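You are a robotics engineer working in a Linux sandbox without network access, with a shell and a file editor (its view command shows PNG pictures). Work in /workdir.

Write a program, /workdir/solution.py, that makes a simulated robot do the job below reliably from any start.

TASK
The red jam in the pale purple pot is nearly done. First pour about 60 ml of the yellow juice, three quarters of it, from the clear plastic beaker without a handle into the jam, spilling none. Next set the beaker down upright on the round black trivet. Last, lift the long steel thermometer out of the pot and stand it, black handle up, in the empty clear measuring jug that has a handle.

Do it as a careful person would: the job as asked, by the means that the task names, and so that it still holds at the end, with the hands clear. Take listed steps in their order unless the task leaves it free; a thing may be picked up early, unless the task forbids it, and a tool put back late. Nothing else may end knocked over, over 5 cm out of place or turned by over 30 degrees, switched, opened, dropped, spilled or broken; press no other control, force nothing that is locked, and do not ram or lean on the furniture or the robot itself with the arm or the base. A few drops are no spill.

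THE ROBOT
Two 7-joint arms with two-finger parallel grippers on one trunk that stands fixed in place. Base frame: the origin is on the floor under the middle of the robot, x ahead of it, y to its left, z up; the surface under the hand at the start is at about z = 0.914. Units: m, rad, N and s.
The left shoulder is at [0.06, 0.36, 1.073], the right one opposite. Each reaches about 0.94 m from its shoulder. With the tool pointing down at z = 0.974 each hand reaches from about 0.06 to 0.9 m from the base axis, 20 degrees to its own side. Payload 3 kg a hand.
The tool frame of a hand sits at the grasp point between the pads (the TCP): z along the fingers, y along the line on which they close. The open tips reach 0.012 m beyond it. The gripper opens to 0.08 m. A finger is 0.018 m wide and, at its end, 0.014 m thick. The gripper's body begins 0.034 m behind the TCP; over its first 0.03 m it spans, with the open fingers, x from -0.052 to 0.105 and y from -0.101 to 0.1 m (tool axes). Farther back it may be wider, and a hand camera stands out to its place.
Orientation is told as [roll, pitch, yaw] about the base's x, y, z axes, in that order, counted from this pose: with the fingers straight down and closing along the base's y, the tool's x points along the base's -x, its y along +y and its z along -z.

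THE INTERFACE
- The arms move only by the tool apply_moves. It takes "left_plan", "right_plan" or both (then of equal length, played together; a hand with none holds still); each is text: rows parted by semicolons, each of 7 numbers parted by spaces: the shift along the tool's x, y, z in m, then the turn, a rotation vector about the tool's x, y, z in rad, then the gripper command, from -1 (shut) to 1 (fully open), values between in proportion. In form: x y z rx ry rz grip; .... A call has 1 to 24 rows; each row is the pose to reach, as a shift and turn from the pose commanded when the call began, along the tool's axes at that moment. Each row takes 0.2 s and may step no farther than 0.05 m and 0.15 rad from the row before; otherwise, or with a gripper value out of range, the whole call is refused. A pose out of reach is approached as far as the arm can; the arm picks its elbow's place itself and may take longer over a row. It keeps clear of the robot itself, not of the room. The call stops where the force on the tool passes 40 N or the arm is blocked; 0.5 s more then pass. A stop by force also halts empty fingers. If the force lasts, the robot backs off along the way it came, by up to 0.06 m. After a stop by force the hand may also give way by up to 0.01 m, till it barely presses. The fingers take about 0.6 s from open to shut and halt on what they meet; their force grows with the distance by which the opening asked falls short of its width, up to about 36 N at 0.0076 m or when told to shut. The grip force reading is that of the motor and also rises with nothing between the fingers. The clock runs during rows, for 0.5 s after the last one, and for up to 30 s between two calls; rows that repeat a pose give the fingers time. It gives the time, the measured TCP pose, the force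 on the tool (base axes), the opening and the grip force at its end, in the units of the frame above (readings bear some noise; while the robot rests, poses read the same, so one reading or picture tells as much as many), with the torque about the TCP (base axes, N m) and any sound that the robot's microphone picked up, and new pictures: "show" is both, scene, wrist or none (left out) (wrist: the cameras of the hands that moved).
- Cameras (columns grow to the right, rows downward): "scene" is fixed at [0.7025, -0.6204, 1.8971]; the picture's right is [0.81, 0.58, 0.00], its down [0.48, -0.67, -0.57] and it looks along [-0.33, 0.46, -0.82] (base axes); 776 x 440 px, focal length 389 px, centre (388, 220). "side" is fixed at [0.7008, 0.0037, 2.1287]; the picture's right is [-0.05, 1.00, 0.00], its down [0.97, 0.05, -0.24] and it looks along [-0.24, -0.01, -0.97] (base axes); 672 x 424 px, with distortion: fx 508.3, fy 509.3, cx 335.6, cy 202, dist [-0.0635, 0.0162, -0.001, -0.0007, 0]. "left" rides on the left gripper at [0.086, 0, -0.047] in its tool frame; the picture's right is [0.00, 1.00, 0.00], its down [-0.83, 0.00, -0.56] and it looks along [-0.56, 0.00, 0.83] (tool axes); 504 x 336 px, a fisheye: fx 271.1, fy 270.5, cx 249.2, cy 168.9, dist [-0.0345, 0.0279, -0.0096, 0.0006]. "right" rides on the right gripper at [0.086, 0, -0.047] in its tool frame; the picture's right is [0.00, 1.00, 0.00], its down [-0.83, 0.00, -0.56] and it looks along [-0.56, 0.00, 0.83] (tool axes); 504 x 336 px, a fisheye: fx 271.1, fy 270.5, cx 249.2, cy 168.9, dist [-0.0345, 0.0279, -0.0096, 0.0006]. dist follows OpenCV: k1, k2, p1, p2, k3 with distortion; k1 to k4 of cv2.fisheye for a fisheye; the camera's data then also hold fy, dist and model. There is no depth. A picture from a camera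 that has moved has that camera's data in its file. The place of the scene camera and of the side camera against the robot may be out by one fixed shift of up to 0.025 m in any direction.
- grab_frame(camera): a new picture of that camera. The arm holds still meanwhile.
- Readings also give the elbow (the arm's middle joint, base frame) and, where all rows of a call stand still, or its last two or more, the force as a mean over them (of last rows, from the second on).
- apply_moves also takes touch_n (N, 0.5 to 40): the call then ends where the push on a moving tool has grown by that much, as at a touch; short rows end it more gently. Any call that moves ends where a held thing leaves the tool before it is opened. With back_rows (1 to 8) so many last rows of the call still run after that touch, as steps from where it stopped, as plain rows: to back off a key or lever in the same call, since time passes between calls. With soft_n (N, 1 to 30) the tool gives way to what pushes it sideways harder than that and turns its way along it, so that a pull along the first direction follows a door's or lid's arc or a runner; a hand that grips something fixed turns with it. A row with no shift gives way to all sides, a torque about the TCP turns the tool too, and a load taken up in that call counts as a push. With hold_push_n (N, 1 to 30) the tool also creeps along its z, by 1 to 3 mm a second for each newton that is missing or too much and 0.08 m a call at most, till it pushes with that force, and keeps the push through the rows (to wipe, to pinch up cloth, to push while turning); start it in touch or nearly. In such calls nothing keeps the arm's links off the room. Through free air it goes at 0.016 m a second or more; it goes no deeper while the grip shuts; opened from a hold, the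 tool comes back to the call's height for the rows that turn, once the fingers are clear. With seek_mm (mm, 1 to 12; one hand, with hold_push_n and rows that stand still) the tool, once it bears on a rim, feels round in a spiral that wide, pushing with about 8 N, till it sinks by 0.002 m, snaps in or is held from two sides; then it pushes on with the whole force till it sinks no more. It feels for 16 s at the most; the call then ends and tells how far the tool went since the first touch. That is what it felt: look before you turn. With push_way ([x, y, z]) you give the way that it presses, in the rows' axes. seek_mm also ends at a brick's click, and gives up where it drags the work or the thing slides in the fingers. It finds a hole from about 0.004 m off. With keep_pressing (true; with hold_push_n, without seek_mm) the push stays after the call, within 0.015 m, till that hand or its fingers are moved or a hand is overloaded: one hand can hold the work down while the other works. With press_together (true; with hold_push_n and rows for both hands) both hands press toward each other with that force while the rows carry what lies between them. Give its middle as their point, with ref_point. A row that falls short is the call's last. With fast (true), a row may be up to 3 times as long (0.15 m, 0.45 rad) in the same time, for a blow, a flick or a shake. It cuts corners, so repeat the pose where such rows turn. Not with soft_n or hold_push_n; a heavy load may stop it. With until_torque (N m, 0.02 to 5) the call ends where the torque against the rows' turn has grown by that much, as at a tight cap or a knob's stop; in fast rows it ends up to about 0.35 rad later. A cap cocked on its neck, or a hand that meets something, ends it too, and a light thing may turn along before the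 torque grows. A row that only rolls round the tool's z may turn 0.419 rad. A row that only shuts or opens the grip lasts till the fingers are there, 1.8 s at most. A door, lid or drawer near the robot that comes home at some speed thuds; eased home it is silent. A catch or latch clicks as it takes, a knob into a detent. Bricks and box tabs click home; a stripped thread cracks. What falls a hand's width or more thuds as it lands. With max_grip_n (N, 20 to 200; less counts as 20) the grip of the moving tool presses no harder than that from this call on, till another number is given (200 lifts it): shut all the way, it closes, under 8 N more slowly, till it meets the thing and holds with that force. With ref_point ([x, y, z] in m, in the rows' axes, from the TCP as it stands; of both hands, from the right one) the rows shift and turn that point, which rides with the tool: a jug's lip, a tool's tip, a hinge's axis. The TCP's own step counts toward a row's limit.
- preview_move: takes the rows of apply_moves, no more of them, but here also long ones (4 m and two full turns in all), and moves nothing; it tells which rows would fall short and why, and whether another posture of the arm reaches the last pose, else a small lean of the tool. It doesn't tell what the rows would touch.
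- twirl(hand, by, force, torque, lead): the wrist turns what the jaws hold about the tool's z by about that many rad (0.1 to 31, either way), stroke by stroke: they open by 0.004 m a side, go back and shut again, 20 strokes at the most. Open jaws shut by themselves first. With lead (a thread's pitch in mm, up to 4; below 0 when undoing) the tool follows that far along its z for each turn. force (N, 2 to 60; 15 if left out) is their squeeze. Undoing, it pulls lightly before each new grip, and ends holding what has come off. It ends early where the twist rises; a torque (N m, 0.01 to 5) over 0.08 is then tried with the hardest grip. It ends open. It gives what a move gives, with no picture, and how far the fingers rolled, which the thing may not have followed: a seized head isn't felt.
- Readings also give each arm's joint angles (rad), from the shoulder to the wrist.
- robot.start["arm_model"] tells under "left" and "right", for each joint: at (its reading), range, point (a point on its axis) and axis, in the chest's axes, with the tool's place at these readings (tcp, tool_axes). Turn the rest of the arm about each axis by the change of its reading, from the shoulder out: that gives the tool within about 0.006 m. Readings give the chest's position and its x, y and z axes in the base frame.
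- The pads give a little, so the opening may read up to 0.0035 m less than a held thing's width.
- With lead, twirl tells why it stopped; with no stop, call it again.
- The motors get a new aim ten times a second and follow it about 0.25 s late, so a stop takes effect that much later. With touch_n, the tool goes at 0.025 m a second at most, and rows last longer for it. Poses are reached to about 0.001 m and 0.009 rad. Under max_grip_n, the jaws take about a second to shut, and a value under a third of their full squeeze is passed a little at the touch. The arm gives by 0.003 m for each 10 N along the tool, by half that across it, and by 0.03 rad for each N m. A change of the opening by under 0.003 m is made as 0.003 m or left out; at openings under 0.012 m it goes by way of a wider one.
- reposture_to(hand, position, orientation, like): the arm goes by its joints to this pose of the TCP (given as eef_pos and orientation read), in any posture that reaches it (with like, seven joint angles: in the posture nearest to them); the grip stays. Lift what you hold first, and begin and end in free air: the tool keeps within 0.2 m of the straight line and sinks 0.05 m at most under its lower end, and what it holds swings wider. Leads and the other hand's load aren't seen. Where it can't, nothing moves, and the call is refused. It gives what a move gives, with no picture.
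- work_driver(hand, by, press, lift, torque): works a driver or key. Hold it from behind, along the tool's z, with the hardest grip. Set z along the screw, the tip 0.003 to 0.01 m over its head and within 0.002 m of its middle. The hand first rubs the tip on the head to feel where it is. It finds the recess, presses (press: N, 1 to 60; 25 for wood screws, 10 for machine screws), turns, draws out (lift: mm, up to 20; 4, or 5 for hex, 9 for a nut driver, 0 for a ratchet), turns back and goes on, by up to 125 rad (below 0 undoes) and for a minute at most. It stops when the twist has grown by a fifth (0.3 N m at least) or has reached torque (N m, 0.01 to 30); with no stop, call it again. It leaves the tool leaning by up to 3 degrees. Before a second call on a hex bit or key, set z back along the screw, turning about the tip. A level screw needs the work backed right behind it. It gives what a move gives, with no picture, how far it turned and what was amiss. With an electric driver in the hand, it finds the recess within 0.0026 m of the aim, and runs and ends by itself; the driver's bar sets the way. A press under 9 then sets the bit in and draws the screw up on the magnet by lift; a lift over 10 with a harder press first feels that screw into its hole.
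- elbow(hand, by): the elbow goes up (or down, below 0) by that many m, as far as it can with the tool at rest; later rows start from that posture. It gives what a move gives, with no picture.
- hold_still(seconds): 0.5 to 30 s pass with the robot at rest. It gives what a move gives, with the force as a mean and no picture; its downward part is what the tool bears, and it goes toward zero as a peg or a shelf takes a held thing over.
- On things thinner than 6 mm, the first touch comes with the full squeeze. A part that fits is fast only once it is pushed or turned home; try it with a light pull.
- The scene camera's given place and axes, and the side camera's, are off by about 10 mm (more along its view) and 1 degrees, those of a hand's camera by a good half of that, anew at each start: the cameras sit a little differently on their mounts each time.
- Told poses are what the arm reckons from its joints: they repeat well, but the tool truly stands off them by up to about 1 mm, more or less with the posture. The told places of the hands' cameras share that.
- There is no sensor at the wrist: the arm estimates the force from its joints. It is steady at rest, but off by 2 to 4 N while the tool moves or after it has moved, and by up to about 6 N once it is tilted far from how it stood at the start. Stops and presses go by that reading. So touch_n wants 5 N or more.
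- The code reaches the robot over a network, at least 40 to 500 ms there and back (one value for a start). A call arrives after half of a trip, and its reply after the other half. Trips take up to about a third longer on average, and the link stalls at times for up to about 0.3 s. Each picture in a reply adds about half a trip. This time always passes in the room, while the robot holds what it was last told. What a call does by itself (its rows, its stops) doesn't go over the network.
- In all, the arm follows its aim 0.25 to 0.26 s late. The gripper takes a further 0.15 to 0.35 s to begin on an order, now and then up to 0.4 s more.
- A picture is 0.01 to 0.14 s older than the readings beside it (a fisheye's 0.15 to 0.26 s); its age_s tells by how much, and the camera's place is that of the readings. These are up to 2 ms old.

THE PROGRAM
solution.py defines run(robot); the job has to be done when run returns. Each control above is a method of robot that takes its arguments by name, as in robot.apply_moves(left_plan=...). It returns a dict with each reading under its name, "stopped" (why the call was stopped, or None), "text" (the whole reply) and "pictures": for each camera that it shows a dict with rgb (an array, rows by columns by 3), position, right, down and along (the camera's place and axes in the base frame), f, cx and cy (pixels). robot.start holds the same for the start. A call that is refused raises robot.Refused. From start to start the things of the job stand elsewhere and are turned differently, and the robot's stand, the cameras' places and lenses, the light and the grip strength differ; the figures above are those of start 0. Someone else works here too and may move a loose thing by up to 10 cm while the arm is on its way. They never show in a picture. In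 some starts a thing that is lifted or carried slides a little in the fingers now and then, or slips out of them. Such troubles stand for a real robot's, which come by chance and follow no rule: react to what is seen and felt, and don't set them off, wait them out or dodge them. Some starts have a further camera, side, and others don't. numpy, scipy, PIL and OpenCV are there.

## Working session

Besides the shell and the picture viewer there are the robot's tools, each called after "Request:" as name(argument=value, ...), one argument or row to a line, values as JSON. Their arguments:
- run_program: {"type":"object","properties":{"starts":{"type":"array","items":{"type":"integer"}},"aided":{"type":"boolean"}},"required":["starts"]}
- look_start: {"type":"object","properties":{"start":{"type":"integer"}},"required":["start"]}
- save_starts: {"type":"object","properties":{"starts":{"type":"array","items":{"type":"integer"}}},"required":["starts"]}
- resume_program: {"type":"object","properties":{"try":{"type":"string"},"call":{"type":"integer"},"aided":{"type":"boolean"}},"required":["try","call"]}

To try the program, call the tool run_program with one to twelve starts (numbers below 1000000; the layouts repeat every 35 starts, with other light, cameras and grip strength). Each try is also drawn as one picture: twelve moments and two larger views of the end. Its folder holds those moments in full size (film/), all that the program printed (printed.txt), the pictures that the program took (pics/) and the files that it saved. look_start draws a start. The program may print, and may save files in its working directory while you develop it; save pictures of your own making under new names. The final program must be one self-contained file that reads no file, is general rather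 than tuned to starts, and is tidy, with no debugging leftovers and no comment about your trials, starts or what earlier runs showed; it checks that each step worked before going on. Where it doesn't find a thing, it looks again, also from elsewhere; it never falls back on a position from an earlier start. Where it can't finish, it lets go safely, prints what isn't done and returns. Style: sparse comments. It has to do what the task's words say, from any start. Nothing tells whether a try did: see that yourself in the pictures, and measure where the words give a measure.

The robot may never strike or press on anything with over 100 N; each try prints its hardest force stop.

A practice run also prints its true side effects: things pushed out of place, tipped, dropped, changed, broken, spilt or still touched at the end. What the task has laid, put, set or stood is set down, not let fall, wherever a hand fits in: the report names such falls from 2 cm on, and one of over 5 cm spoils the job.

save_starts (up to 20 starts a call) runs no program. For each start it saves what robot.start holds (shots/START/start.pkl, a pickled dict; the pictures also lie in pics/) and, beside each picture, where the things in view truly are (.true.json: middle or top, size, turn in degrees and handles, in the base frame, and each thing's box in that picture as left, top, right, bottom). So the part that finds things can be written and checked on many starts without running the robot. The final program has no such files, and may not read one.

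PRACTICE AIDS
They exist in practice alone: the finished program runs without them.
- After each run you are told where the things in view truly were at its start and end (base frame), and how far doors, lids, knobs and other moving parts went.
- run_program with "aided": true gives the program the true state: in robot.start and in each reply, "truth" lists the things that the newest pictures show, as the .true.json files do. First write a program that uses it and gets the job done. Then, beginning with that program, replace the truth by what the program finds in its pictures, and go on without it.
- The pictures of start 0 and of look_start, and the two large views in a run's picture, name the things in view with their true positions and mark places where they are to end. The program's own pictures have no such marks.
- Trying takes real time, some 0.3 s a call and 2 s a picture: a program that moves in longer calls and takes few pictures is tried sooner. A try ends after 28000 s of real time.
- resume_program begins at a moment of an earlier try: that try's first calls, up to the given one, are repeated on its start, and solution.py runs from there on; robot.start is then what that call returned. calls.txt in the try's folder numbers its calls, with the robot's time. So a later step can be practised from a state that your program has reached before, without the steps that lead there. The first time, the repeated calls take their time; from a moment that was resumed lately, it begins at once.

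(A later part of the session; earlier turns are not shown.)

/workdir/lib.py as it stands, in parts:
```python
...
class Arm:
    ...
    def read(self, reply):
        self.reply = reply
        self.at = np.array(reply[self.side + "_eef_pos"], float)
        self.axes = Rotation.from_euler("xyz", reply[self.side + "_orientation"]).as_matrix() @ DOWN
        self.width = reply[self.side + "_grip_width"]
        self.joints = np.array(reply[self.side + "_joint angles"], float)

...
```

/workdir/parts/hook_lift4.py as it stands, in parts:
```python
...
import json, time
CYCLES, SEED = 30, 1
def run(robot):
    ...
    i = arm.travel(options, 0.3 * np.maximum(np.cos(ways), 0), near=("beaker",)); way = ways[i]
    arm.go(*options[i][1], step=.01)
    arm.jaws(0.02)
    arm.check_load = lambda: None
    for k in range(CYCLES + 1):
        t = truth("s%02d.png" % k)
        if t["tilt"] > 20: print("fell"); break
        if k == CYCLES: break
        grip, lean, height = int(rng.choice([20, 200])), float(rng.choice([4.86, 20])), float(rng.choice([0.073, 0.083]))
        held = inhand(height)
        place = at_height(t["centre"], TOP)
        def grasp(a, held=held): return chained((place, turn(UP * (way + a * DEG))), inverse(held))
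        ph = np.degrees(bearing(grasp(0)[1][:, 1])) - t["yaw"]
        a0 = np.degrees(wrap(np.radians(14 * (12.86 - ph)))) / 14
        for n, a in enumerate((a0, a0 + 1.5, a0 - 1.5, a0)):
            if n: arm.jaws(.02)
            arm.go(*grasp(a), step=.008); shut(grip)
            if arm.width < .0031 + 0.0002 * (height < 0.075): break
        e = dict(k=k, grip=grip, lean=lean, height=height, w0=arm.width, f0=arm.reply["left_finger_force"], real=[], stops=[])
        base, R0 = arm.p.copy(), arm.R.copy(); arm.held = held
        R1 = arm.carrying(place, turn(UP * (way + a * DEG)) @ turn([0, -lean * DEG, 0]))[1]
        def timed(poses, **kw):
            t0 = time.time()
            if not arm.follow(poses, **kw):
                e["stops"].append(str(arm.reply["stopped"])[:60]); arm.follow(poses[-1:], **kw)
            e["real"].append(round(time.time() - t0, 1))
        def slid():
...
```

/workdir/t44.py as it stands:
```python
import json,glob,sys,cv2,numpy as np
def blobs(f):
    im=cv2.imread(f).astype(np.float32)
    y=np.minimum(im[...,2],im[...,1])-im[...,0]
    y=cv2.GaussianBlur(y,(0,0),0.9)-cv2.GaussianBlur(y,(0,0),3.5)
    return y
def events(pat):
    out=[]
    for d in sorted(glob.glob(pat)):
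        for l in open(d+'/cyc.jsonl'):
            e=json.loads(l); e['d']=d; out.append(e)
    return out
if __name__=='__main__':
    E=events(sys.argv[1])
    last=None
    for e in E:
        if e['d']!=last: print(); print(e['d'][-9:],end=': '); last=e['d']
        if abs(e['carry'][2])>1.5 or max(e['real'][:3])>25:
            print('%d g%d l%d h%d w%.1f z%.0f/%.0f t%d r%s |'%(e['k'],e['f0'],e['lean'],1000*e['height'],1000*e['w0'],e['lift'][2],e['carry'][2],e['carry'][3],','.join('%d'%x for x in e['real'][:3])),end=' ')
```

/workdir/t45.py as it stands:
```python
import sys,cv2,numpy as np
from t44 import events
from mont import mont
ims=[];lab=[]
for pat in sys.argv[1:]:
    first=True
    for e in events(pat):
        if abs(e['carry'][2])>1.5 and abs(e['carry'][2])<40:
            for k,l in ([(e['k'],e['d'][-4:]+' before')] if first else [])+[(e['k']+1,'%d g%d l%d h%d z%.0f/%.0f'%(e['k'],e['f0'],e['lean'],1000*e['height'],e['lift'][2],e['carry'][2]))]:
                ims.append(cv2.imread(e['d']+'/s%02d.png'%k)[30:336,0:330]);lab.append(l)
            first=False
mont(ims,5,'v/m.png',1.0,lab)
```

View /workdir/v/m1.png

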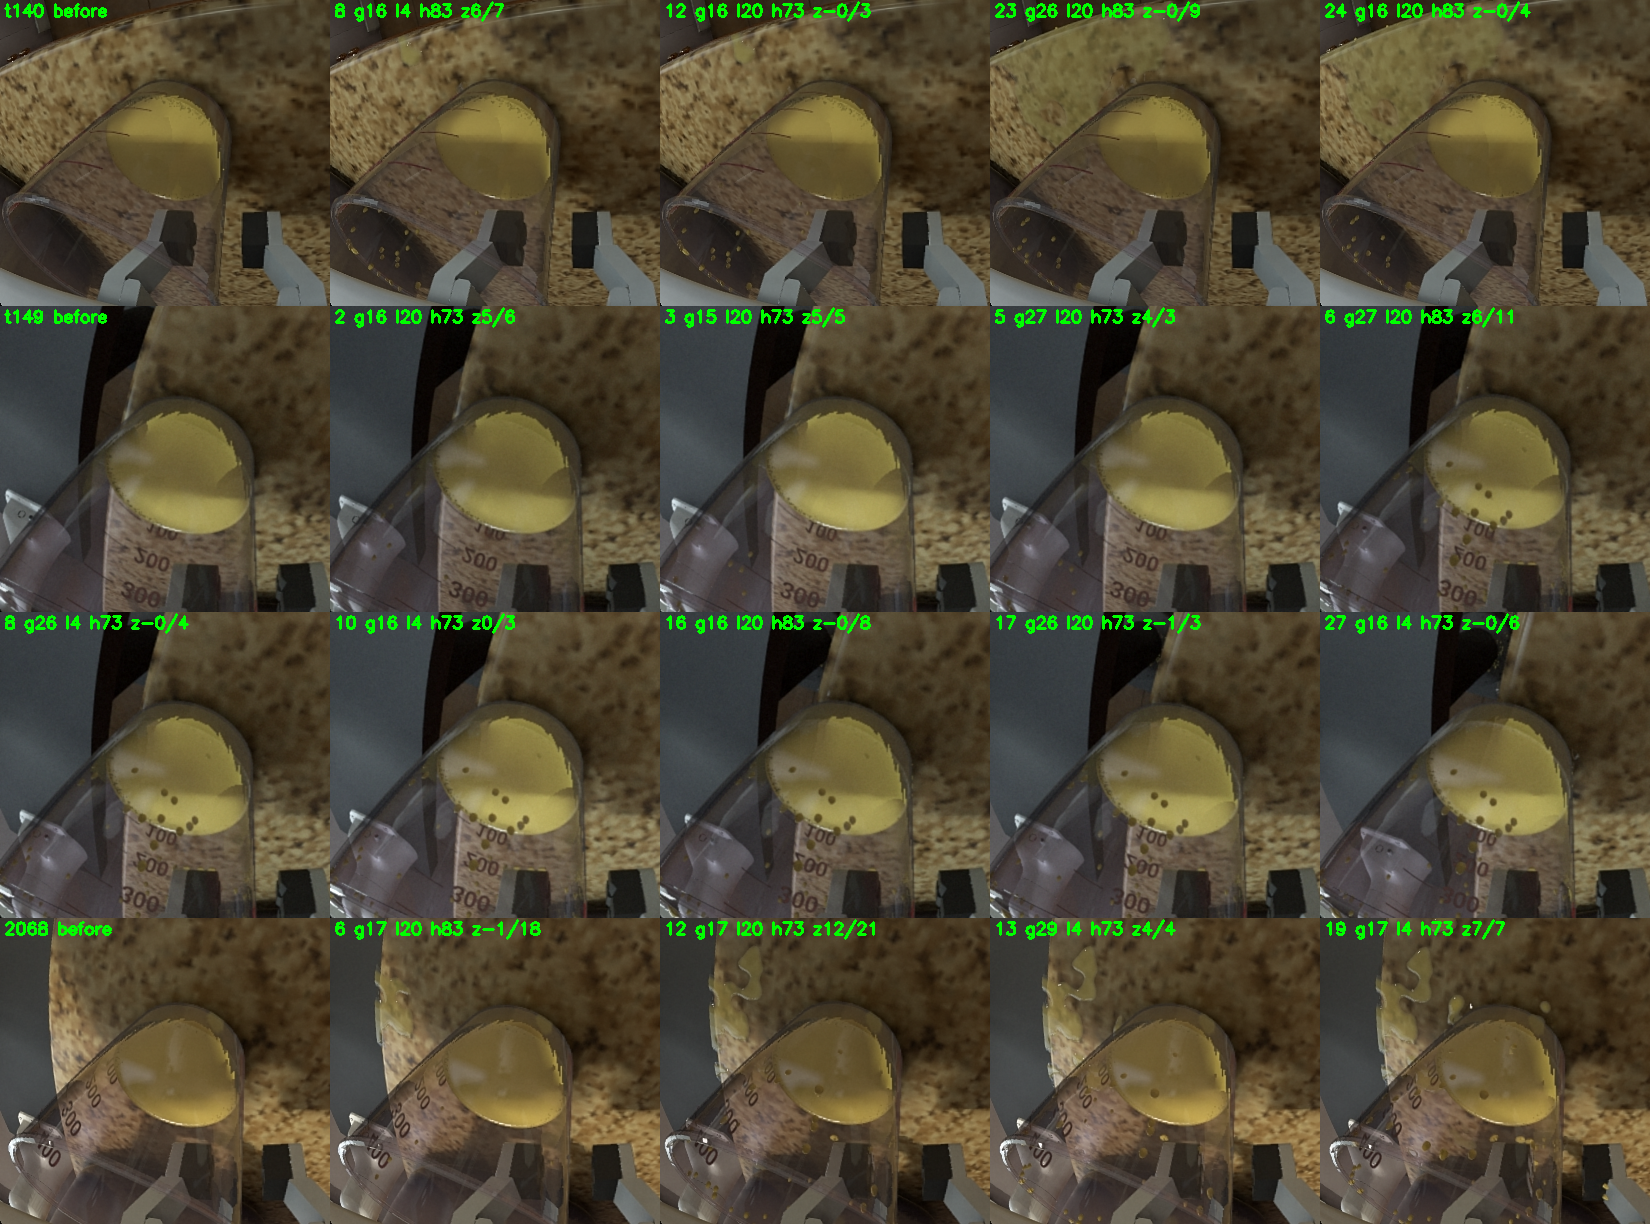

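View /workdir/v/m2.png

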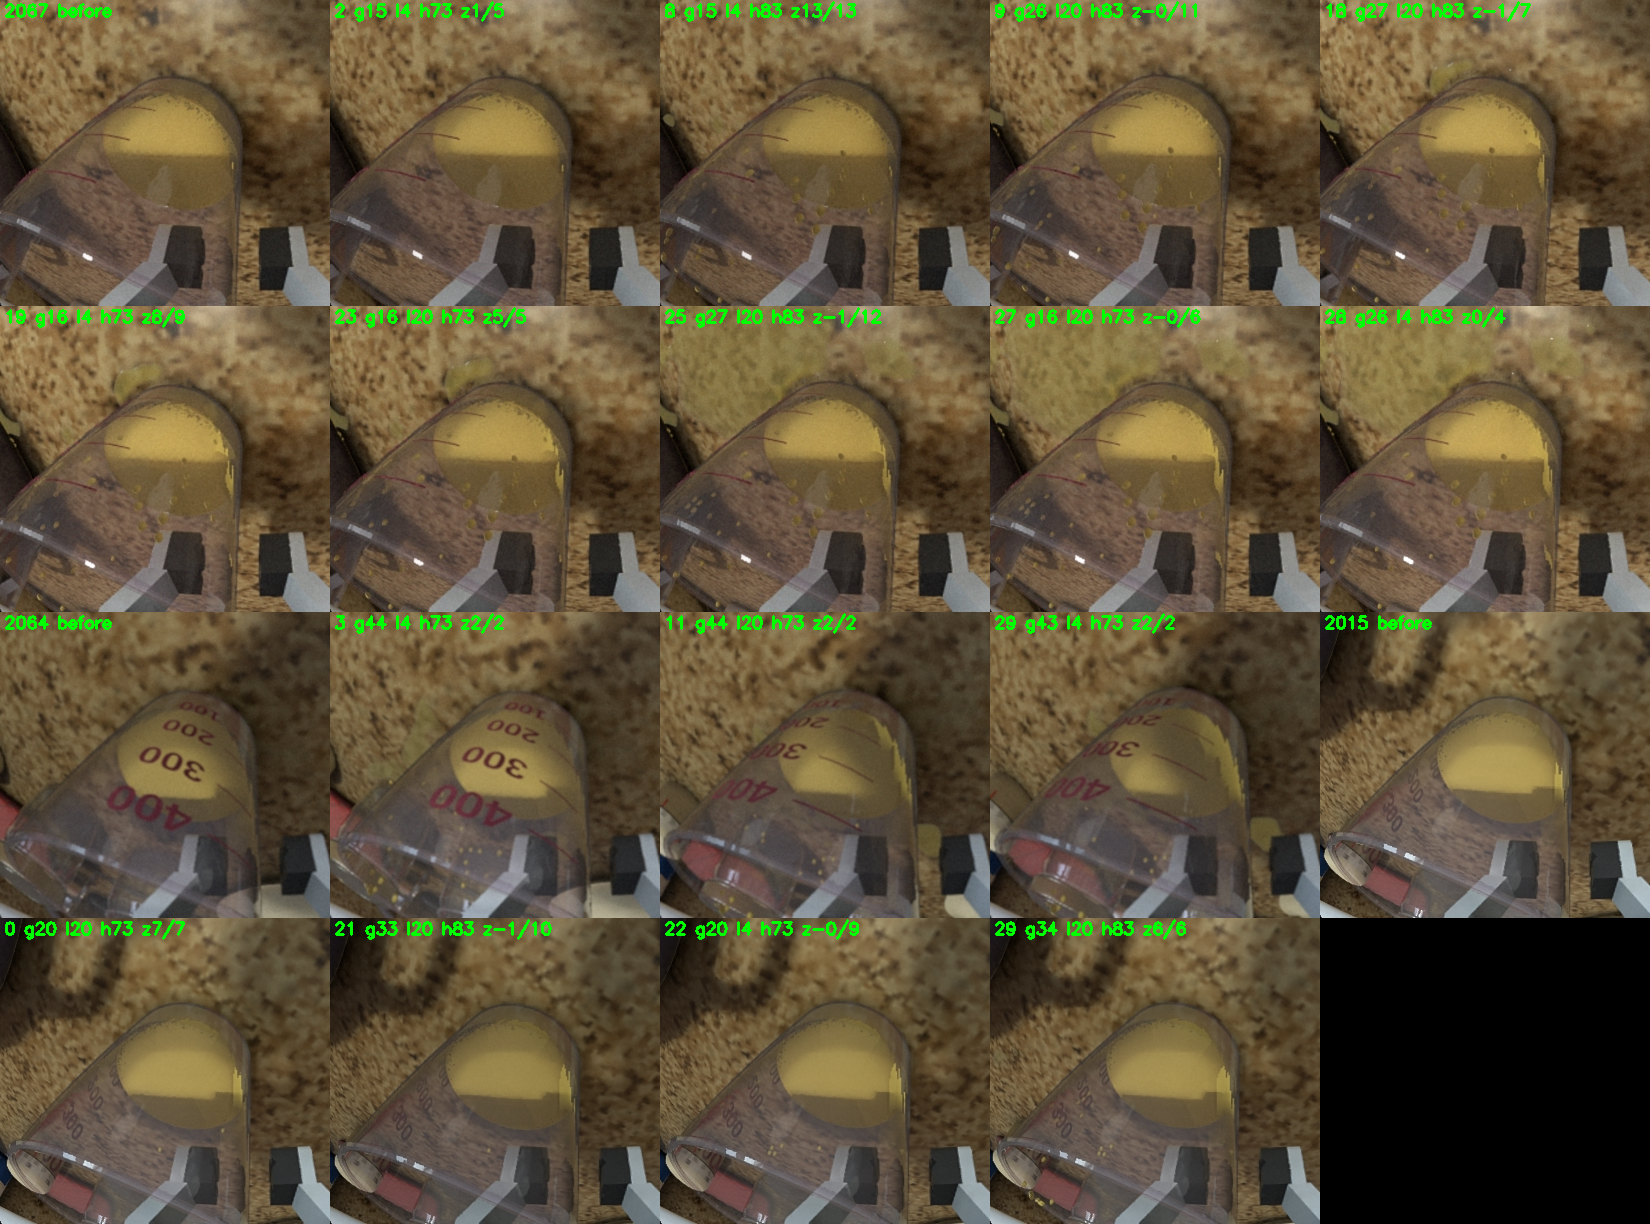

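```bash
cd /workdir
python3 - <<'E'
from t44 import events
import collections,numpy as np
E=events('runs/049_*')
f=collections.defaultdict(list)
for e in E: f[e['d'][14:],e['grip']].append(e['f0'])
print({k:round(np.mean(v),1) for k,v in f.items()})
for h in (.073,.083): print(h,np.mean([e['w0'] for e in E if e['height']==h]),np.mean([e.get('w1',.003) for e in E if e['height']==h]))
s=open('parts/hook_lift4.py').read()
s=s.replace("CYCLES, SEED = 30, 1","CYCLES, SEED = 36, 2")
s=s.replace("int(rng.choice([20, 200])), float(rng.choice([4.86, 20])), float(rng.choice([0.073, 0.083]))","int(rng.choice([20, 28, 200])), float(rng.choice([4.86, 25])), 0.0705")
s=s.replace("if arm.width < .0031 + 0.0002 * (height < 0.075): break","if arm.width < .0032: break")
s=s.replace("real=[], stops=[])","real=[], stops=[], n=n, F=arm.reply['left_wrist_force'])")
open('parts/hook_lift5.py','w').write(s)
E
cat lib.py parts/e_job.py parts/hook_lift5.py > solution.py; python3 -c "import solution"
```

```text
{('0', 20): np.float64(21.7), ('0', 200): np.float64(36.0), ('120', 20): np.float64(21.9), ('120', 200): np.float64(22.1), ('140', 200): np.float64(26.9), ('140', 20): np.float64(17.8), ('149', 200): np.float64(27.1), ('149', 20): np.float64(19.9), ('174', 200): np.float64(35.9), ('174', 20): np.float64(21.5), ('2005', 200): np.float64(21.0), ('2005', 20): np.float64(21.1), ('2015', 20): np.float64(21.8), ('2015', 200): np.float64(34.1), ('2064', 20): np.float64(28.4), ('2064', 200): np.float64(43.9), ('2067', 200): np.float64(27.1), ('2067', 20): np.float64(17.1), ('2068', 20): np.float64(21.3), ('2068', 200): np.float64(29.0)}
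0.073 0.0029301369863013694 0.00293013698630137
0.083 0.002887837837837838 0.002877702702702703
```

Request:
run_program(
  starts=[0,174,2015,2005,2064,2068,2067,149,120,140],
  aided=true,
)

```text
start 0: the program ran to its end; ended at 702 s after 532 calls; force stops 0; side effects: spilled 4 ml or g; spilled 4 ml, and the words allow no drop; something was spilt; picture: runs/050_start0/film.png
truly, at the start (base frame, m): measuring beaker middle [0.409, 0.172, 0.965], turned -84.0 degrees; jam pot middle [0.549, -0.129, 0.975], turned 3.0 degrees; trivet top [0.448, 0.469, 0.932], turned -57.0 degrees; jam thermometer middle [0.586, 0.004, 1.08], turned -16.0 degrees; measuring jug top [0.501, -0.487, 0.918], turned -166.0 degrees; dotted spatula middle [0.448, -0.166, 1.015], turned 111.0 degrees; thermometer clip middle [0.59, 0.004, 1.024], turned to -7.7 degrees (shut -19.0, open 25.0)
truly, at the end (base frame, m): measuring beaker middle [0.394, 0.119, 0.965], turned -92.0 degrees; jam pot middle [0.549, -0.129, 0.975], turned 3.0 degrees; trivet top [0.448, 0.469, 0.932], turned -57.0 degrees; jam thermometer middle [0.587, 0.004, 1.081], turned -17.0 degrees; measuring jug top [0.501, -0.487, 0.918], turned -166.0 degrees; thermometer clip middle [0.591, 0.004, 1.024], turned to -7.9 degrees (shut -19.0, open 25.0); trivet middle [0.448, 0.469, 0.923], turned -57.0 degrees; dotted spatula middle [0.448, -0.166, 1.015], turned 111.0 degrees; measuring jug middle [0.487, -0.491, 0.986], turned -166.0 degrees; drawer cabinet top drawer middle [0.564, 0.416, 0.766], slid to 0.0 (shut 0.0, open 0.4); jar lid middle [0.795, 0.18, 0.994], turned -80.0 degrees; capped canning jar middle [0.795, 0.18, 0.956], turned -80.0 degrees; open canning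 jar middle [0.795, 0.28, 0.956], turned -60.0 degrees; dial middle [0.805, 0.065, 0.962], turned to 0.0 degrees (shut 0.0, open 355.0); kitchen timer middle [0.805, 0.065, 0.931], turned -100.0 degrees; spoon rest middle [0.725, 0.4, 0.928], turned -6.0 degrees
truly, parts that move: thermometer clip turns from -19 (shut) to 25 (open) degrees: -7.7 at the start, -7.9 to -7.7 on the way, -7.9 at the end; dial turns from 0 (shut) to 355 (open) degrees: 0 at the start, 0 to 0 on the way, 0 at the end; drawer cabinet top drawer slides from 0 (shut) to 400 (open) mm: 0 at the start, 0 to 0 on the way, 0 at the end

start 174: the program ran to its end; ended at 786 s after 523 calls; force stops 0; side effects: spilled 13 ml or g; spilled 13 ml, and the words allow no drop; something was spilt; picture: runs/050_start174/film.png
truly, at the start (base frame, m): measuring beaker middle [0.609, 0.239, 0.965], turned -91.0 degrees; jam pot middle [0.426, -0.052, 0.975], turned 81.0 degrees; trivet top [0.377, 0.398, 0.932], turned 108.0 degrees; jam thermometer middle [0.304, 0.013, 1.08], turned 61.0 degrees; measuring jug top [0.368, -0.369, 0.918], turned -66.0 degrees; dotted spatula middle [0.44, -0.158, 1.015], turned -172.0 degrees; jar lid middle [0.745, 0.18, 0.994], turned -80.0 degrees; open canning jar middle [0.745, 0.28, 0.956], turned -60.0 degrees; capped canning jar middle [0.745, 0.18, 0.956], turned -80.0 degrees; spoon rest middle [0.675, 0.4, 0.928], turned -6.0 degrees; ladle middle [0.845, 0.34, 0.958], turned -87.0 degrees; dial middle [0.755, 0.065, 0.962], turned to 0.0 degrees (shut 0.0, open 355.0); trivet middle [0.377, 0.398, 0.923], turned 108.0 degrees; measuring jug middle [0.374, -0.382, 0.986], turned -66.0 degrees
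truly, at the end (base frame, m): measuring beaker middle [0.611, 0.264, 0.965], turned -84.0 degrees; jam pot middle [0.426, -0.052, 0.975], turned 81.0 degrees; trivet top [0.377, 0.398, 0.932], turned 108.0 degrees; jam thermometer middle [0.304, 0.013, 1.08], turned 61.0 degrees; measuring jug top [0.368, -0.369, 0.918], turned -66.0 degrees; spoon rest middle [0.675, 0.4, 0.928], turned -6.0 degrees; open canning jar middle [0.745, 0.28, 0.956], turned -60.0 degrees; jar lid middle [0.745, 0.18, 0.994], turned -80.0 degrees; capped canning jar middle [0.745, 0.18, 0.956], turned -80.0 degrees; trivet middle [0.377, 0.398, 0.923], turned 108.0 degrees; ladle middle [0.845, 0.34, 0.958], turned -87.0 degrees; drawer cabinet top drawer middle [0.514, 0.416, 0.766], slid to 0.0 (shut 0.0, open 0.4); dial middle [0.755, 0.065, 0.962], turned to 0.0 degrees (shut 0.0, open 355.0); kitchen timer middle [0.755, 0.065, 0.931], turned -100.0 degrees; measuring jug middle [0.374, -0.382, 0.986], turned -66.0 degrees; potato masher middle [0.955, 0.37, 0.944], turned 88.0 degrees
truly, parts that move: dial turns from 0 (shut) to 355 (open) degrees: 0 at the start, 0 to 0 on the way, 0 at the end; thermometer clip turns from -19 (shut) to 25 (open) degrees: -7.7 at the start, -7.7 to -7.7 on the way, -7.7 at the end; drawer cabinet top drawer slides from 0 (shut) to 400 (open) mm: 0 at the start, 0 to 0 on the way, 0 at the end

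start 2015: the program ran to its end; ended at 721 s after 556 calls; force stops 0; side effects: spilled 18 ml or g; spilled 18 ml, and the words allow no drop; something was spilt; picture: runs/050_start2015/film.png
truly, at the start (base frame, m): measuring beaker middle [0.524, 0.187, 0.965], turned 3.0 degrees; jam pot middle [0.475, -0.07, 0.975], turned -91.0 degrees; trivet top [0.377, 0.423, 0.932], turned 166.0 degrees; jam thermometer middle [0.606, -0.116, 1.08], turned -110.0 degrees; measuring jug top [0.438, -0.483, 0.918], turned 163.0 degrees; thermometer clip middle [0.605, -0.12, 1.024], turned to -7.7 degrees (shut -19.0, open 25.0); dotted spatula middle [0.445, 0.033, 1.015], turned 17.0 degrees
truly, at the end (base frame, m): measuring beaker middle [0.548, 0.178, 0.965], turned 12.0 degrees; jam pot middle [0.475, -0.07, 0.975], turned -91.0 degrees; trivet top [0.377, 0.423, 0.932], turned 166.0 degrees; jam thermometer middle [0.606, -0.116, 1.08], turned -110.0 degrees; measuring jug top [0.438, -0.483, 0.918], turned 163.0 degrees; dotted spatula middle [0.445, 0.033, 1.015], turned 17.0 degrees; jar lid middle [0.745, 0.18, 0.994], turned -80.0 degrees; capped canning jar middle [0.745, 0.18, 0.956], turned -80.0 degrees; open canning jar middle [0.745, 0.28, 0.956], turned -60.0 degrees; spoon rest middle [0.675, 0.4, 0.928], turned -6.0 degrees; trivet middle [0.377, 0.423, 0.923], turned 166.0 degrees; dial middle [0.755, 0.065, 0.962], turned to 0.0 degrees (shut 0.0, open 355.0); kitchen timer middle [0.755, 0.065, 0.931], turned -100.0 degrees; measuring jug middle [0.424, -0.479, 0.986], turned 163.0 degrees; ladle middle [0.845, 0.34, 0.958], turned -87.0 degrees; pot holder middle [0.915, 0.08, 0.92], turned -86.0 degrees
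truly, parts that move: thermometer clip turns from -19 (shut) to 25 (open) degrees: -7.7 at the start, -7.7 to -7.7 on the way, -7.7 at the end; dial turns from 0 (shut) to 355 (open) degrees: 0 at the start, 0 to 0 on the way, 0 at the end

start 2005: the program ran to its end; ended at 745 s after 520 calls; force stops 0; side effects: spilled 7 ml or g; spilled 7 ml, and the words allow no drop; something was spilt; picture: runs/050_start2005/film.png
truly, at the start (base frame, m): measuring beaker middle [0.616, 0.269, 0.965], turned 79.0 degrees; jam pot middle [0.415, 0.011, 0.975], turned -86.0 degrees; trivet top [0.393, 0.563, 0.932], turned 166.0 degrees; jam thermometer middle [0.549, -0.025, 1.08], turned -106.0 degrees; dotted spatula middle [0.377, 0.111, 1.015], turned 21.0 degrees; jar lid middle [0.745, 0.23, 0.994], turned -80.0 degrees; strawberry middle [0.61, -0.27, 0.929], turned -90.0 degrees; measuring jug middle [0.364, -0.351, 0.986], turned 56.0 degrees; open canning jar middle [0.745, 0.33, 0.956], turned -60.0 degrees; capped canning jar middle [0.745, 0.23, 0.956], turned -80.0 degrees; spoon rest middle [0.675, 0.45, 0.928], turned -6.0 degrees; strawberry middle [0.65, -0.32, 0.93], turned -23.0 degrees; strawberry middle [0.69, -0.286, 0.927], turned 46.0 degrees; trivet middle [0.393, 0.563, 0.923], turned 166.0 degrees; strawberry middle [0.6, -0.365, 0.929], turned 111.0 degrees
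truly, at the end (base frame, m): measuring beaker middle [0.635, 0.274, 0.965], turned 85.0 degrees; jam pot middle [0.415, 0.011, 0.975], turned -86.0 degrees; trivet top [0.393, 0.563, 0.932], turned 166.0 degrees; jam thermometer middle [0.549, -0.025, 1.08], turned -106.0 degrees; measuring jug top [0.356, -0.363, 0.918], turned 56.0 degrees; open canning jar middle [0.745, 0.33, 0.956], turned -60.0 degrees; jar lid middle [0.745, 0.23, 0.994], turned -80.0 degrees; capped canning jar middle [0.745, 0.23, 0.956], turned -80.0 degrees; spoon rest middle [0.675, 0.45, 0.928], turned -6.0 degrees; dial middle [0.755, 0.115, 0.962], turned to 0.0 degrees (shut 0.0, open 355.0); ladle middle [0.845, 0.39, 0.958], turned -87.0 degrees; kitchen timer middle [0.755, 0.115, 0.931], turned -100.0 degrees; dotted spatula middle [0.377, 0.111, 1.015], turned 21.0 degrees; trivet middle [0.393, 0.563, 0.923], turned 166.0 degrees; measuring jug middle [0.364, -0.351, 0.986], turned 56.0 degrees; pot holder middle [0.915, 0.13, 0.92], turned -86.0 degrees
truly, parts that move: dial turns from 0 (shut) to 355 (open) degrees: 0 at the start, 0 to 0 on the way, 0 at the end

start 2064: the program ran to its end; ended at 761 s after 529 calls; force stops 0; side effects: none; picture: runs/050_start2064/film.png
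truly, at the start (base frame, m): measuring beaker middle [0.609, 0.239, 0.965], turned -91.0 degrees; jam pot middle [0.426, -0.052, 0.975], turned 81.0 degrees; trivet top [0.377, 0.398, 0.932], turned 108.0 degrees; jam thermometer middle [0.304, 0.013, 1.08], turned 61.0 degrees; measuring jug top [0.368, -0.369, 0.918], turned -66.0 degrees; dotted spatula middle [0.44, -0.158, 1.015], turned -172.0 degrees; jar lid middle [0.745, 0.18, 0.994], turned -80.0 degrees; thermometer clip middle [0.305, 0.017, 1.024], turned to -7.7 degrees (shut -19.0, open 25.0); trivet middle [0.377, 0.398, 0.923], turned 108.0 degrees; open canning jar middle [0.745, 0.28, 0.956], turned -60.0 degrees; capped canning jar middle [0.745, 0.18, 0.956], turned -80.0 degrees; spoon rest middle [0.675, 0.4, 0.928], turned -6.0 degrees; dial middle [0.755, 0.065, 0.962], turned to 0.0 degrees (shut 0.0, open 355.0)
truly, at the end (base frame, m): measuring beaker middle [0.63, 0.233, 0.965], turned -81.0 degrees; jam pot middle [0.426, -0.052, 0.975], turned 81.0 degrees; trivet top [0.377, 0.398, 0.932], turned 108.0 degrees; jam thermometer middle [0.304, 0.013, 1.08], turned 61.0 degrees; measuring jug top [0.368, -0.369, 0.918], turned -66.0 degrees; open canning jar middle [0.745, 0.28, 0.956], turned -60.0 degrees; jar lid middle [0.745, 0.18, 0.994], turned -80.0 degrees; capped canning jar middle [0.745, 0.18, 0.956], turned -80.0 degrees; spoon rest middle [0.675, 0.4, 0.928], turned -6.0 degrees; ladle middle [0.845, 0.34, 0.958], turned -87.0 degrees; dial middle [0.755, 0.065, 0.962], turned to 0.0 degrees (shut 0.0, open 355.0); kitchen timer middle [0.755, 0.065, 0.931], turned -100.0 degrees; trivet middle [0.377, 0.398, 0.923], turned 108.0 degrees; measuring jug middle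 [0.374, -0.382, 0.986], turned -66.0 degrees; pot holder middle [0.915, 0.08, 0.92], turned -86.0 degrees; potato masher middle [0.955, 0.37, 0.944], turned 88.0 degrees
truly, parts that move: thermometer clip turns from -19 (shut) to 25 (open) degrees: -7.7 at the start, -7.7 to -7.7 on the way, -7.7 at the end; dial turns from 0 (shut) to 355 (open) degrees: 0 at the start, 0 to 0 on the way, 0 at the end

start 2068: the program ran to its end; ended at 708 s after 519 calls; force stops 0; side effects: spilled 5 ml or g; spilled 5 ml, and the words allow no drop; something was spilt; picture: runs/050_start2068/film.png
truly, at the start (base frame, m): measuring beaker middle [0.35, 0.24, 0.965], turned -90.0 degrees; jam pot middle [0.385, -0.015, 0.975], turned -87.0 degrees; trivet top [0.384, 0.587, 0.932], turned 93.0 degrees; jam thermometer middle [0.519, -0.051, 1.08], turned -106.0 degrees; measuring jug top [0.421, -0.466, 0.918], turned -170.0 degrees; thermometer clip middle [0.519, -0.056, 1.024], turned to -7.7 degrees (shut -19.0, open 25.0); skimmer middle [0.942, -0.18, 1.257], turned -175.0 degrees; jar lid middle [0.695, 0.23, 0.994], turned -80.0 degrees; slotted spoon middle [0.942, -0.28, 1.267], turned 173.0 degrees; strawberry middle [0.56, -0.27, 0.929], turned -90.0 degrees; strawberry middle [0.6, -0.32, 0.93], turned -23.0 degrees; strawberry middle [0.64, -0.286, 0.927], turned 46.0 degrees; strawberry middle [0.55, -0.365, 0.929], turned 111.0 degrees; strawberry middle [0.65, -0.355, 0.93], turned 178.0 degrees; dotted spatula middle [0.348, 0.085, 1.015], turned 21.0 degrees; turner middle [0.94, -0.38, 1.266], turned 180.0 degrees
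truly, at the end (base frame, m): measuring beaker middle [0.324, 0.222, 0.965], turned -93.0 degrees; jam pot middle [0.385, -0.015, 0.975], turned -87.0 degrees; trivet top [0.384, 0.587, 0.932], turned 93.0 degrees; jam thermometer middle [0.519, -0.051, 1.08], turned -106.0 degrees; measuring jug top [0.421, -0.466, 0.918], turned -170.0 degrees; dotted spatula middle [0.348, 0.085, 1.015], turned 22.0 degrees; measuring jug middle [0.407, -0.469, 0.986], turned -170.0 degrees; jar lid middle [0.695, 0.23, 0.994], turned -80.0 degrees; drawer cabinet top drawer middle [0.464, 0.466, 0.766], slid to 0.0 (shut 0.0, open 0.4); capped canning jar middle [0.695, 0.23, 0.956], turned -80.0 degrees; open canning jar middle [0.695, 0.33, 0.956], turned -60.0 degrees; trivet middle [0.384, 0.587, 0.923], turned 93.0 degrees; spoon rest middle [0.625, 0.45, 0.928], turned -6.0 degrees; dial middle [0.705, 0.115, 0.962], turned to 0.0 degrees (shut 0.0, open 355.0); kitchen timer middle [0.705, 0.115, 0.931], turned -100.0 degrees; strawberry middle [0.55, -0.365, 0.929], turned 111.0 degrees
truly, parts that move: thermometer clip turns from -19 (shut) to 25 (open) degrees: -7.7 at the start, -7.7 to -7.7 on the way, -7.7 at the end; dial turns from 0 (shut) to 355 (open) degrees: 0 at the start, 0 to 0 on the way, 0 at the end; drawer cabinet top drawer slides from 0 (shut) to 400 (open) mm: 0 at the start, 0 to 0 on the way, 0 at the end

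start 2067: the program ran to its end; ended at 690 s after 517 calls; force stops 0; side effects: none; picture: runs/050_start2067/film.png
truly, at the start (base frame, m): measuring beaker middle [0.358, 0.117, 0.965], turned -76.0 degrees; jam pot middle [0.395, -0.162, 0.975], turned 3.0 degrees; trivet top [0.328, 0.316, 0.932], turned -73.0 degrees; jam thermometer middle [0.433, -0.029, 1.08], turned -17.0 degrees; measuring jug top [0.311, -0.604, 0.918], turned -37.0 degrees; thermometer clip middle [0.437, -0.029, 1.024], turned to -7.7 degrees (shut -19.0, open 25.0); jar lid middle [0.695, 0.13, 0.994], turned -80.0 degrees; skimmer middle [0.942, -0.28, 1.257], turned -175.0 degrees; slotted spoon middle [0.942, -0.38, 1.267], turned 173.0 degrees; turner middle [0.94, -0.48, 1.266], turned 180.0 degrees; strawberry middle [0.56, -0.37, 0.929], turned -90.0 degrees; strawberry middle [0.6, -0.42, 0.93], turned -23.0 degrees; strawberry middle [0.64, -0.386, 0.927], turned 46.0 degrees; capped canning jar middle [0.695, 0.13, 0.956], turned -80.0 degrees; open canning jar middle [0.695, 0.23, 0.956], turned -60.0 degrees; strawberry middle [0.65, -0.455, 0.93], turned 178.0 degrees
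truly, at the end (base frame, m): measuring beaker middle [0.36, 0.107, 0.965], turned -79.0 degrees; jam pot middle [0.395, -0.162, 0.975], turned 3.0 degrees; trivet top [0.328, 0.316, 0.932], turned -73.0 degrees; jam thermometer middle [0.434, -0.029, 1.081], turned -17.0 degrees; measuring jug top [0.311, -0.604, 0.918], turned -37.0 degrees; trivet middle [0.328, 0.316, 0.923], turned -73.0 degrees; thermometer clip middle [0.438, -0.029, 1.024], turned to -7.9 degrees (shut -19.0, open 25.0); drawer cabinet top drawer middle [0.464, 0.366, 0.766], slid to 0.0 (shut 0.0, open 0.4); jar lid middle [0.695, 0.13, 0.994], turned -80.0 degrees; capped canning jar middle [0.695, 0.13, 0.956], turned -80.0 degrees; dotted spatula middle [0.294, -0.198, 1.015], turned 111.0 degrees; open canning jar middle [0.695, 0.23, 0.956], turned -60.0 degrees; spoon rest middle [0.625, 0.35, 0.928], turned -6.0 degrees; dial middle [0.705, 0.015, 0.962], turned to 0.0 degrees (shut 0.0, open 355.0); kitchen timer middle [0.705, 0.015, 0.931], turned -100.0 degrees; measuring jug middle [0.323, -0.613, 0.986], turned -37.0 degrees
truly, parts that move: thermometer clip turns from -19 (shut) to 25 (open) degrees: -7.7 at the start, -7.9 to -7.7 on the way, -7.9 at the end; drawer cabinet top drawer slides from 0 (shut) to 400 (open) mm: 0 at the start, 0 to 0 on the way, 0 at the end; dial turns from 0 (shut) to 355 (open) degrees: 0 at the start, 0 to 0 on the way, 0 at the end

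start 149: the program ran to its end; ended at 744 s after 540 calls; force stops 0; side effects: spilled 4 ml or g; spilled 4 ml, and the words allow no drop; something was spilt; picture: runs/050_start149/film.png
truly, at the start (base frame, m): measuring beaker middle [0.333, 0.227, 0.965], turned -11.0 degrees; jam pot middle [0.497, -0.023, 0.975], turned 7.0 degrees; trivet top [0.418, 0.457, 0.932], turned -100.0 degrees; jam thermometer middle [0.525, 0.113, 1.08], turned -13.0 degrees; measuring jug top [0.402, -0.544, 0.918], turned -175.0 degrees; thermometer clip middle [0.529, 0.113, 1.024], turned to -7.7 degrees (shut -19.0, open 25.0); jar lid middle [0.745, 0.23, 0.994], turned -80.0 degrees; capped canning jar middle [0.745, 0.23, 0.956], turned -80.0 degrees; open canning jar middle [0.745, 0.33, 0.956], turned -60.0 degrees; dotted spatula middle [0.399, -0.066, 1.015], turned 114.0 degrees; dial middle [0.755, 0.115, 0.962], turned to 0.0 degrees (shut 0.0, open 355.0); kitchen timer middle [0.755, 0.115, 0.931], turned -100.0 degrees; spoon rest middle [0.675, 0.45, 0.928], turned -6.0 degrees; ladle middle [0.845, 0.39, 0.958], turned -87.0 degrees; trivet middle [0.418, 0.457, 0.923], turned -100.0 degrees
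truly, at the end (base frame, m): measuring beaker middle [0.297, 0.21, 0.965], turned -20.0 degrees; jam pot middle [0.497, -0.023, 0.975], turned 7.0 degrees; trivet top [0.418, 0.457, 0.932], turned -100.0 degrees; jam thermometer middle [0.526, 0.112, 1.081], turned -13.0 degrees; measuring jug top [0.402, -0.544, 0.918], turned -175.0 degrees; thermometer clip middle [0.53, 0.113, 1.024], turned to -7.9 degrees (shut -19.0, open 25.0); trivet middle [0.418, 0.457, 0.923], turned -100.0 degrees; dotted spatula middle [0.399, -0.066, 1.015], turned 115.0 degrees; measuring jug middle [0.387, -0.545, 0.986], turned -175.0 degrees; jar lid middle [0.745, 0.23, 0.994], turned -80.0 degrees; capped canning jar middle [0.745, 0.23, 0.956], turned -80.0 degrees; open canning jar middle [0.745, 0.33, 0.956], turned -60.0 degrees; spoon rest middle [0.675, 0.45, 0.928], turned -6.0 degrees; strawberry middle [0.6, -0.365, 0.929], turned 111.0 degrees; dial middle [0.755, 0.115, 0.962], turned to 0.0 degrees (shut 0.0, open 355.0); kitchen timer middle [0.755, 0.115, 0.931], turned -100.0 degrees
truly, parts that move: thermometer clip turns from -19 (shut) to 25 (open) degrees: -7.7 at the start, -7.9 to -7.7 on the way, -7.9 at the end; dial turns from 0 (shut) to 355 (open) degrees: 0 at the start, 0 to 0 on the way, 0 at the end

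start 120: the program ran to its end; ended at 766 s after 550 calls; force stops 0; side effects: spilled 8 ml or g; spilled 8 ml, and the words allow no drop; something was spilt; picture: runs/050_start120/film.png
truly, at the start (base frame, m): measuring beaker middle [0.355, 0.175, 0.965], turned -42.0 degrees; jam pot middle [0.488, -0.066, 0.975], turned 4.0 degrees; trivet top [0.38, 0.398, 0.932], turned -111.0 degrees; jam thermometer middle [0.524, 0.068, 1.08], turned -16.0 degrees; measuring jug top [0.385, -0.601, 0.918], turned -18.0 degrees; thermometer clip middle [0.528, 0.068, 1.024], turned to -7.7 degrees (shut -19.0, open 25.0); dotted spatula middle [0.388, -0.104, 1.015], turned 111.0 degrees; strawberry middle [0.61, -0.32, 0.929], turned -90.0 degrees; jar lid middle [0.745, 0.18, 0.994], turned -80.0 degrees; strawberry middle [0.65, -0.37, 0.93], turned -23.0 degrees; strawberry middle [0.6, -0.415, 0.929], turned 111.0 degrees
truly, at the end (base frame, m): measuring beaker middle [0.389, 0.162, 0.965], turned -25.0 degrees; jam pot middle [0.488, -0.066, 0.975], turned 4.0 degrees; trivet top [0.38, 0.398, 0.932], turned -111.0 degrees; jam thermometer middle [0.524, 0.067, 1.081], turned -16.0 degrees; measuring jug top [0.385, -0.601, 0.918], turned -18.0 degrees; trivet middle [0.38, 0.398, 0.923], turned -111.0 degrees; dotted spatula middle [0.388, -0.104, 1.015], turned 112.0 degrees; drawer cabinet top drawer middle [0.514, 0.416, 0.766], slid to 0.0 (shut 0.0, open 0.4); jar lid middle [0.745, 0.18, 0.994], turned -80.0 degrees; capped canning jar middle [0.745, 0.18, 0.956], turned -80.0 degrees; open canning jar middle [0.745, 0.28, 0.956], turned -60.0 degrees; spoon rest middle [0.675, 0.4, 0.928], turned -6.0 degrees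; measuring jug middle [0.399, -0.606, 0.986], turned -18.0 degrees; dial middle [0.755, 0.065, 0.962], turned to 0.0 degrees (shut 0.0, open 355.0); kitchen timer middle [0.755, 0.065, 0.931], turned -100.0 degrees; strawberry middle [0.6, -0.415, 0.929], turned 111.0 degrees
truly, parts that move: thermometer clip turns from -19 (shut) to 25 (open) degrees: -7.7 at the start, -7.9 to -7.7 on the way, -7.9 at the end; drawer cabinet top drawer slides from 0 (shut) to 400 (open) mm: 0 at the start, 0 to 0 on the way, 0 at the end; dial turns from 0 (shut) to 355 (open) degrees: 0 at the start, 0 to 0 on the way, 0 at the end

start 140: the program ran to its end; ended at 763 s after 556 calls; force stops 0; side effects: none; picture: runs/050_start140/film.png
truly, at the start (base frame, m): measuring beaker middle [0.409, 0.172, 0.965], turned -84.0 degrees; jam pot middle [0.549, -0.129, 0.975], turned 3.0 degrees; trivet top [0.448, 0.469, 0.932], turned -57.0 degrees; jam thermometer middle [0.586, 0.004, 1.08], turned -16.0 degrees; measuring jug top [0.501, -0.487, 0.918], turned -166.0 degrees; dotted spatula middle [0.448, -0.166, 1.015], turned 111.0 degrees; thermometer clip middle [0.59, 0.004, 1.024], turned to -7.7 degrees (shut -19.0, open 25.0); jar lid middle [0.795, 0.18, 0.994], turned -80.0 degrees; capped canning jar middle [0.795, 0.18, 0.956], turned -80.0 degrees; open canning jar middle [0.795, 0.28, 0.956], turned -60.0 degrees; trivet middle [0.448, 0.469, 0.923], turned -57.0 degrees
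truly, at the end (base frame, m): measuring beaker middle [0.412, 0.143, 0.965], turned -87.0 degrees; jam pot middle [0.549, -0.129, 0.975], turned 3.0 degrees; trivet top [0.448, 0.469, 0.932], turned -57.0 degrees; jam thermometer middle [0.587, 0.004, 1.081], turned -17.0 degrees; measuring jug top [0.501, -0.487, 0.918], turned -166.0 degrees; trivet middle [0.448, 0.469, 0.923], turned -57.0 degrees; measuring jug middle [0.487, -0.491, 0.986], turned -166.0 degrees; dotted spatula middle [0.448, -0.166, 1.015], turned 111.0 degrees; drawer cabinet top drawer middle [0.564, 0.416, 0.766], slid to 0.0 (shut 0.0, open 0.4); jar lid middle [0.795, 0.18, 0.994], turned -80.0 degrees; capped canning jar middle [0.795, 0.18, 0.956], turned -80.0 degrees; open canning jar middle [0.795, 0.28, 0.956], turned -60.0 degrees; spoon rest middle [0.725, 0.4, 0.928], turned -6.0 degrees; dial middle [0.805, 0.065, 0.962], turned to 0.0 degrees (shut 0.0, open 355.0); kitchen timer middle [0.805, 0.065, 0.931], turned -100.0 degrees; strawberry middle [0.65, -0.415, 0.929], turned 111.0 degrees
truly, parts that move: thermometer clip turns from -19 (shut) to 25 (open) degrees: -7.7 at the start, -7.9 to -7.7 on the way, -7.9 at the end; dial turns from 0 (shut) to 355 (open) degrees: 0 at the start, 0 to 0 on the way, 0 at the end; drawer cabinet top drawer slides from 0 (shut) to 400 (open) mm: 0 at the start, 0 to 0 on the way, 0 at the end
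```

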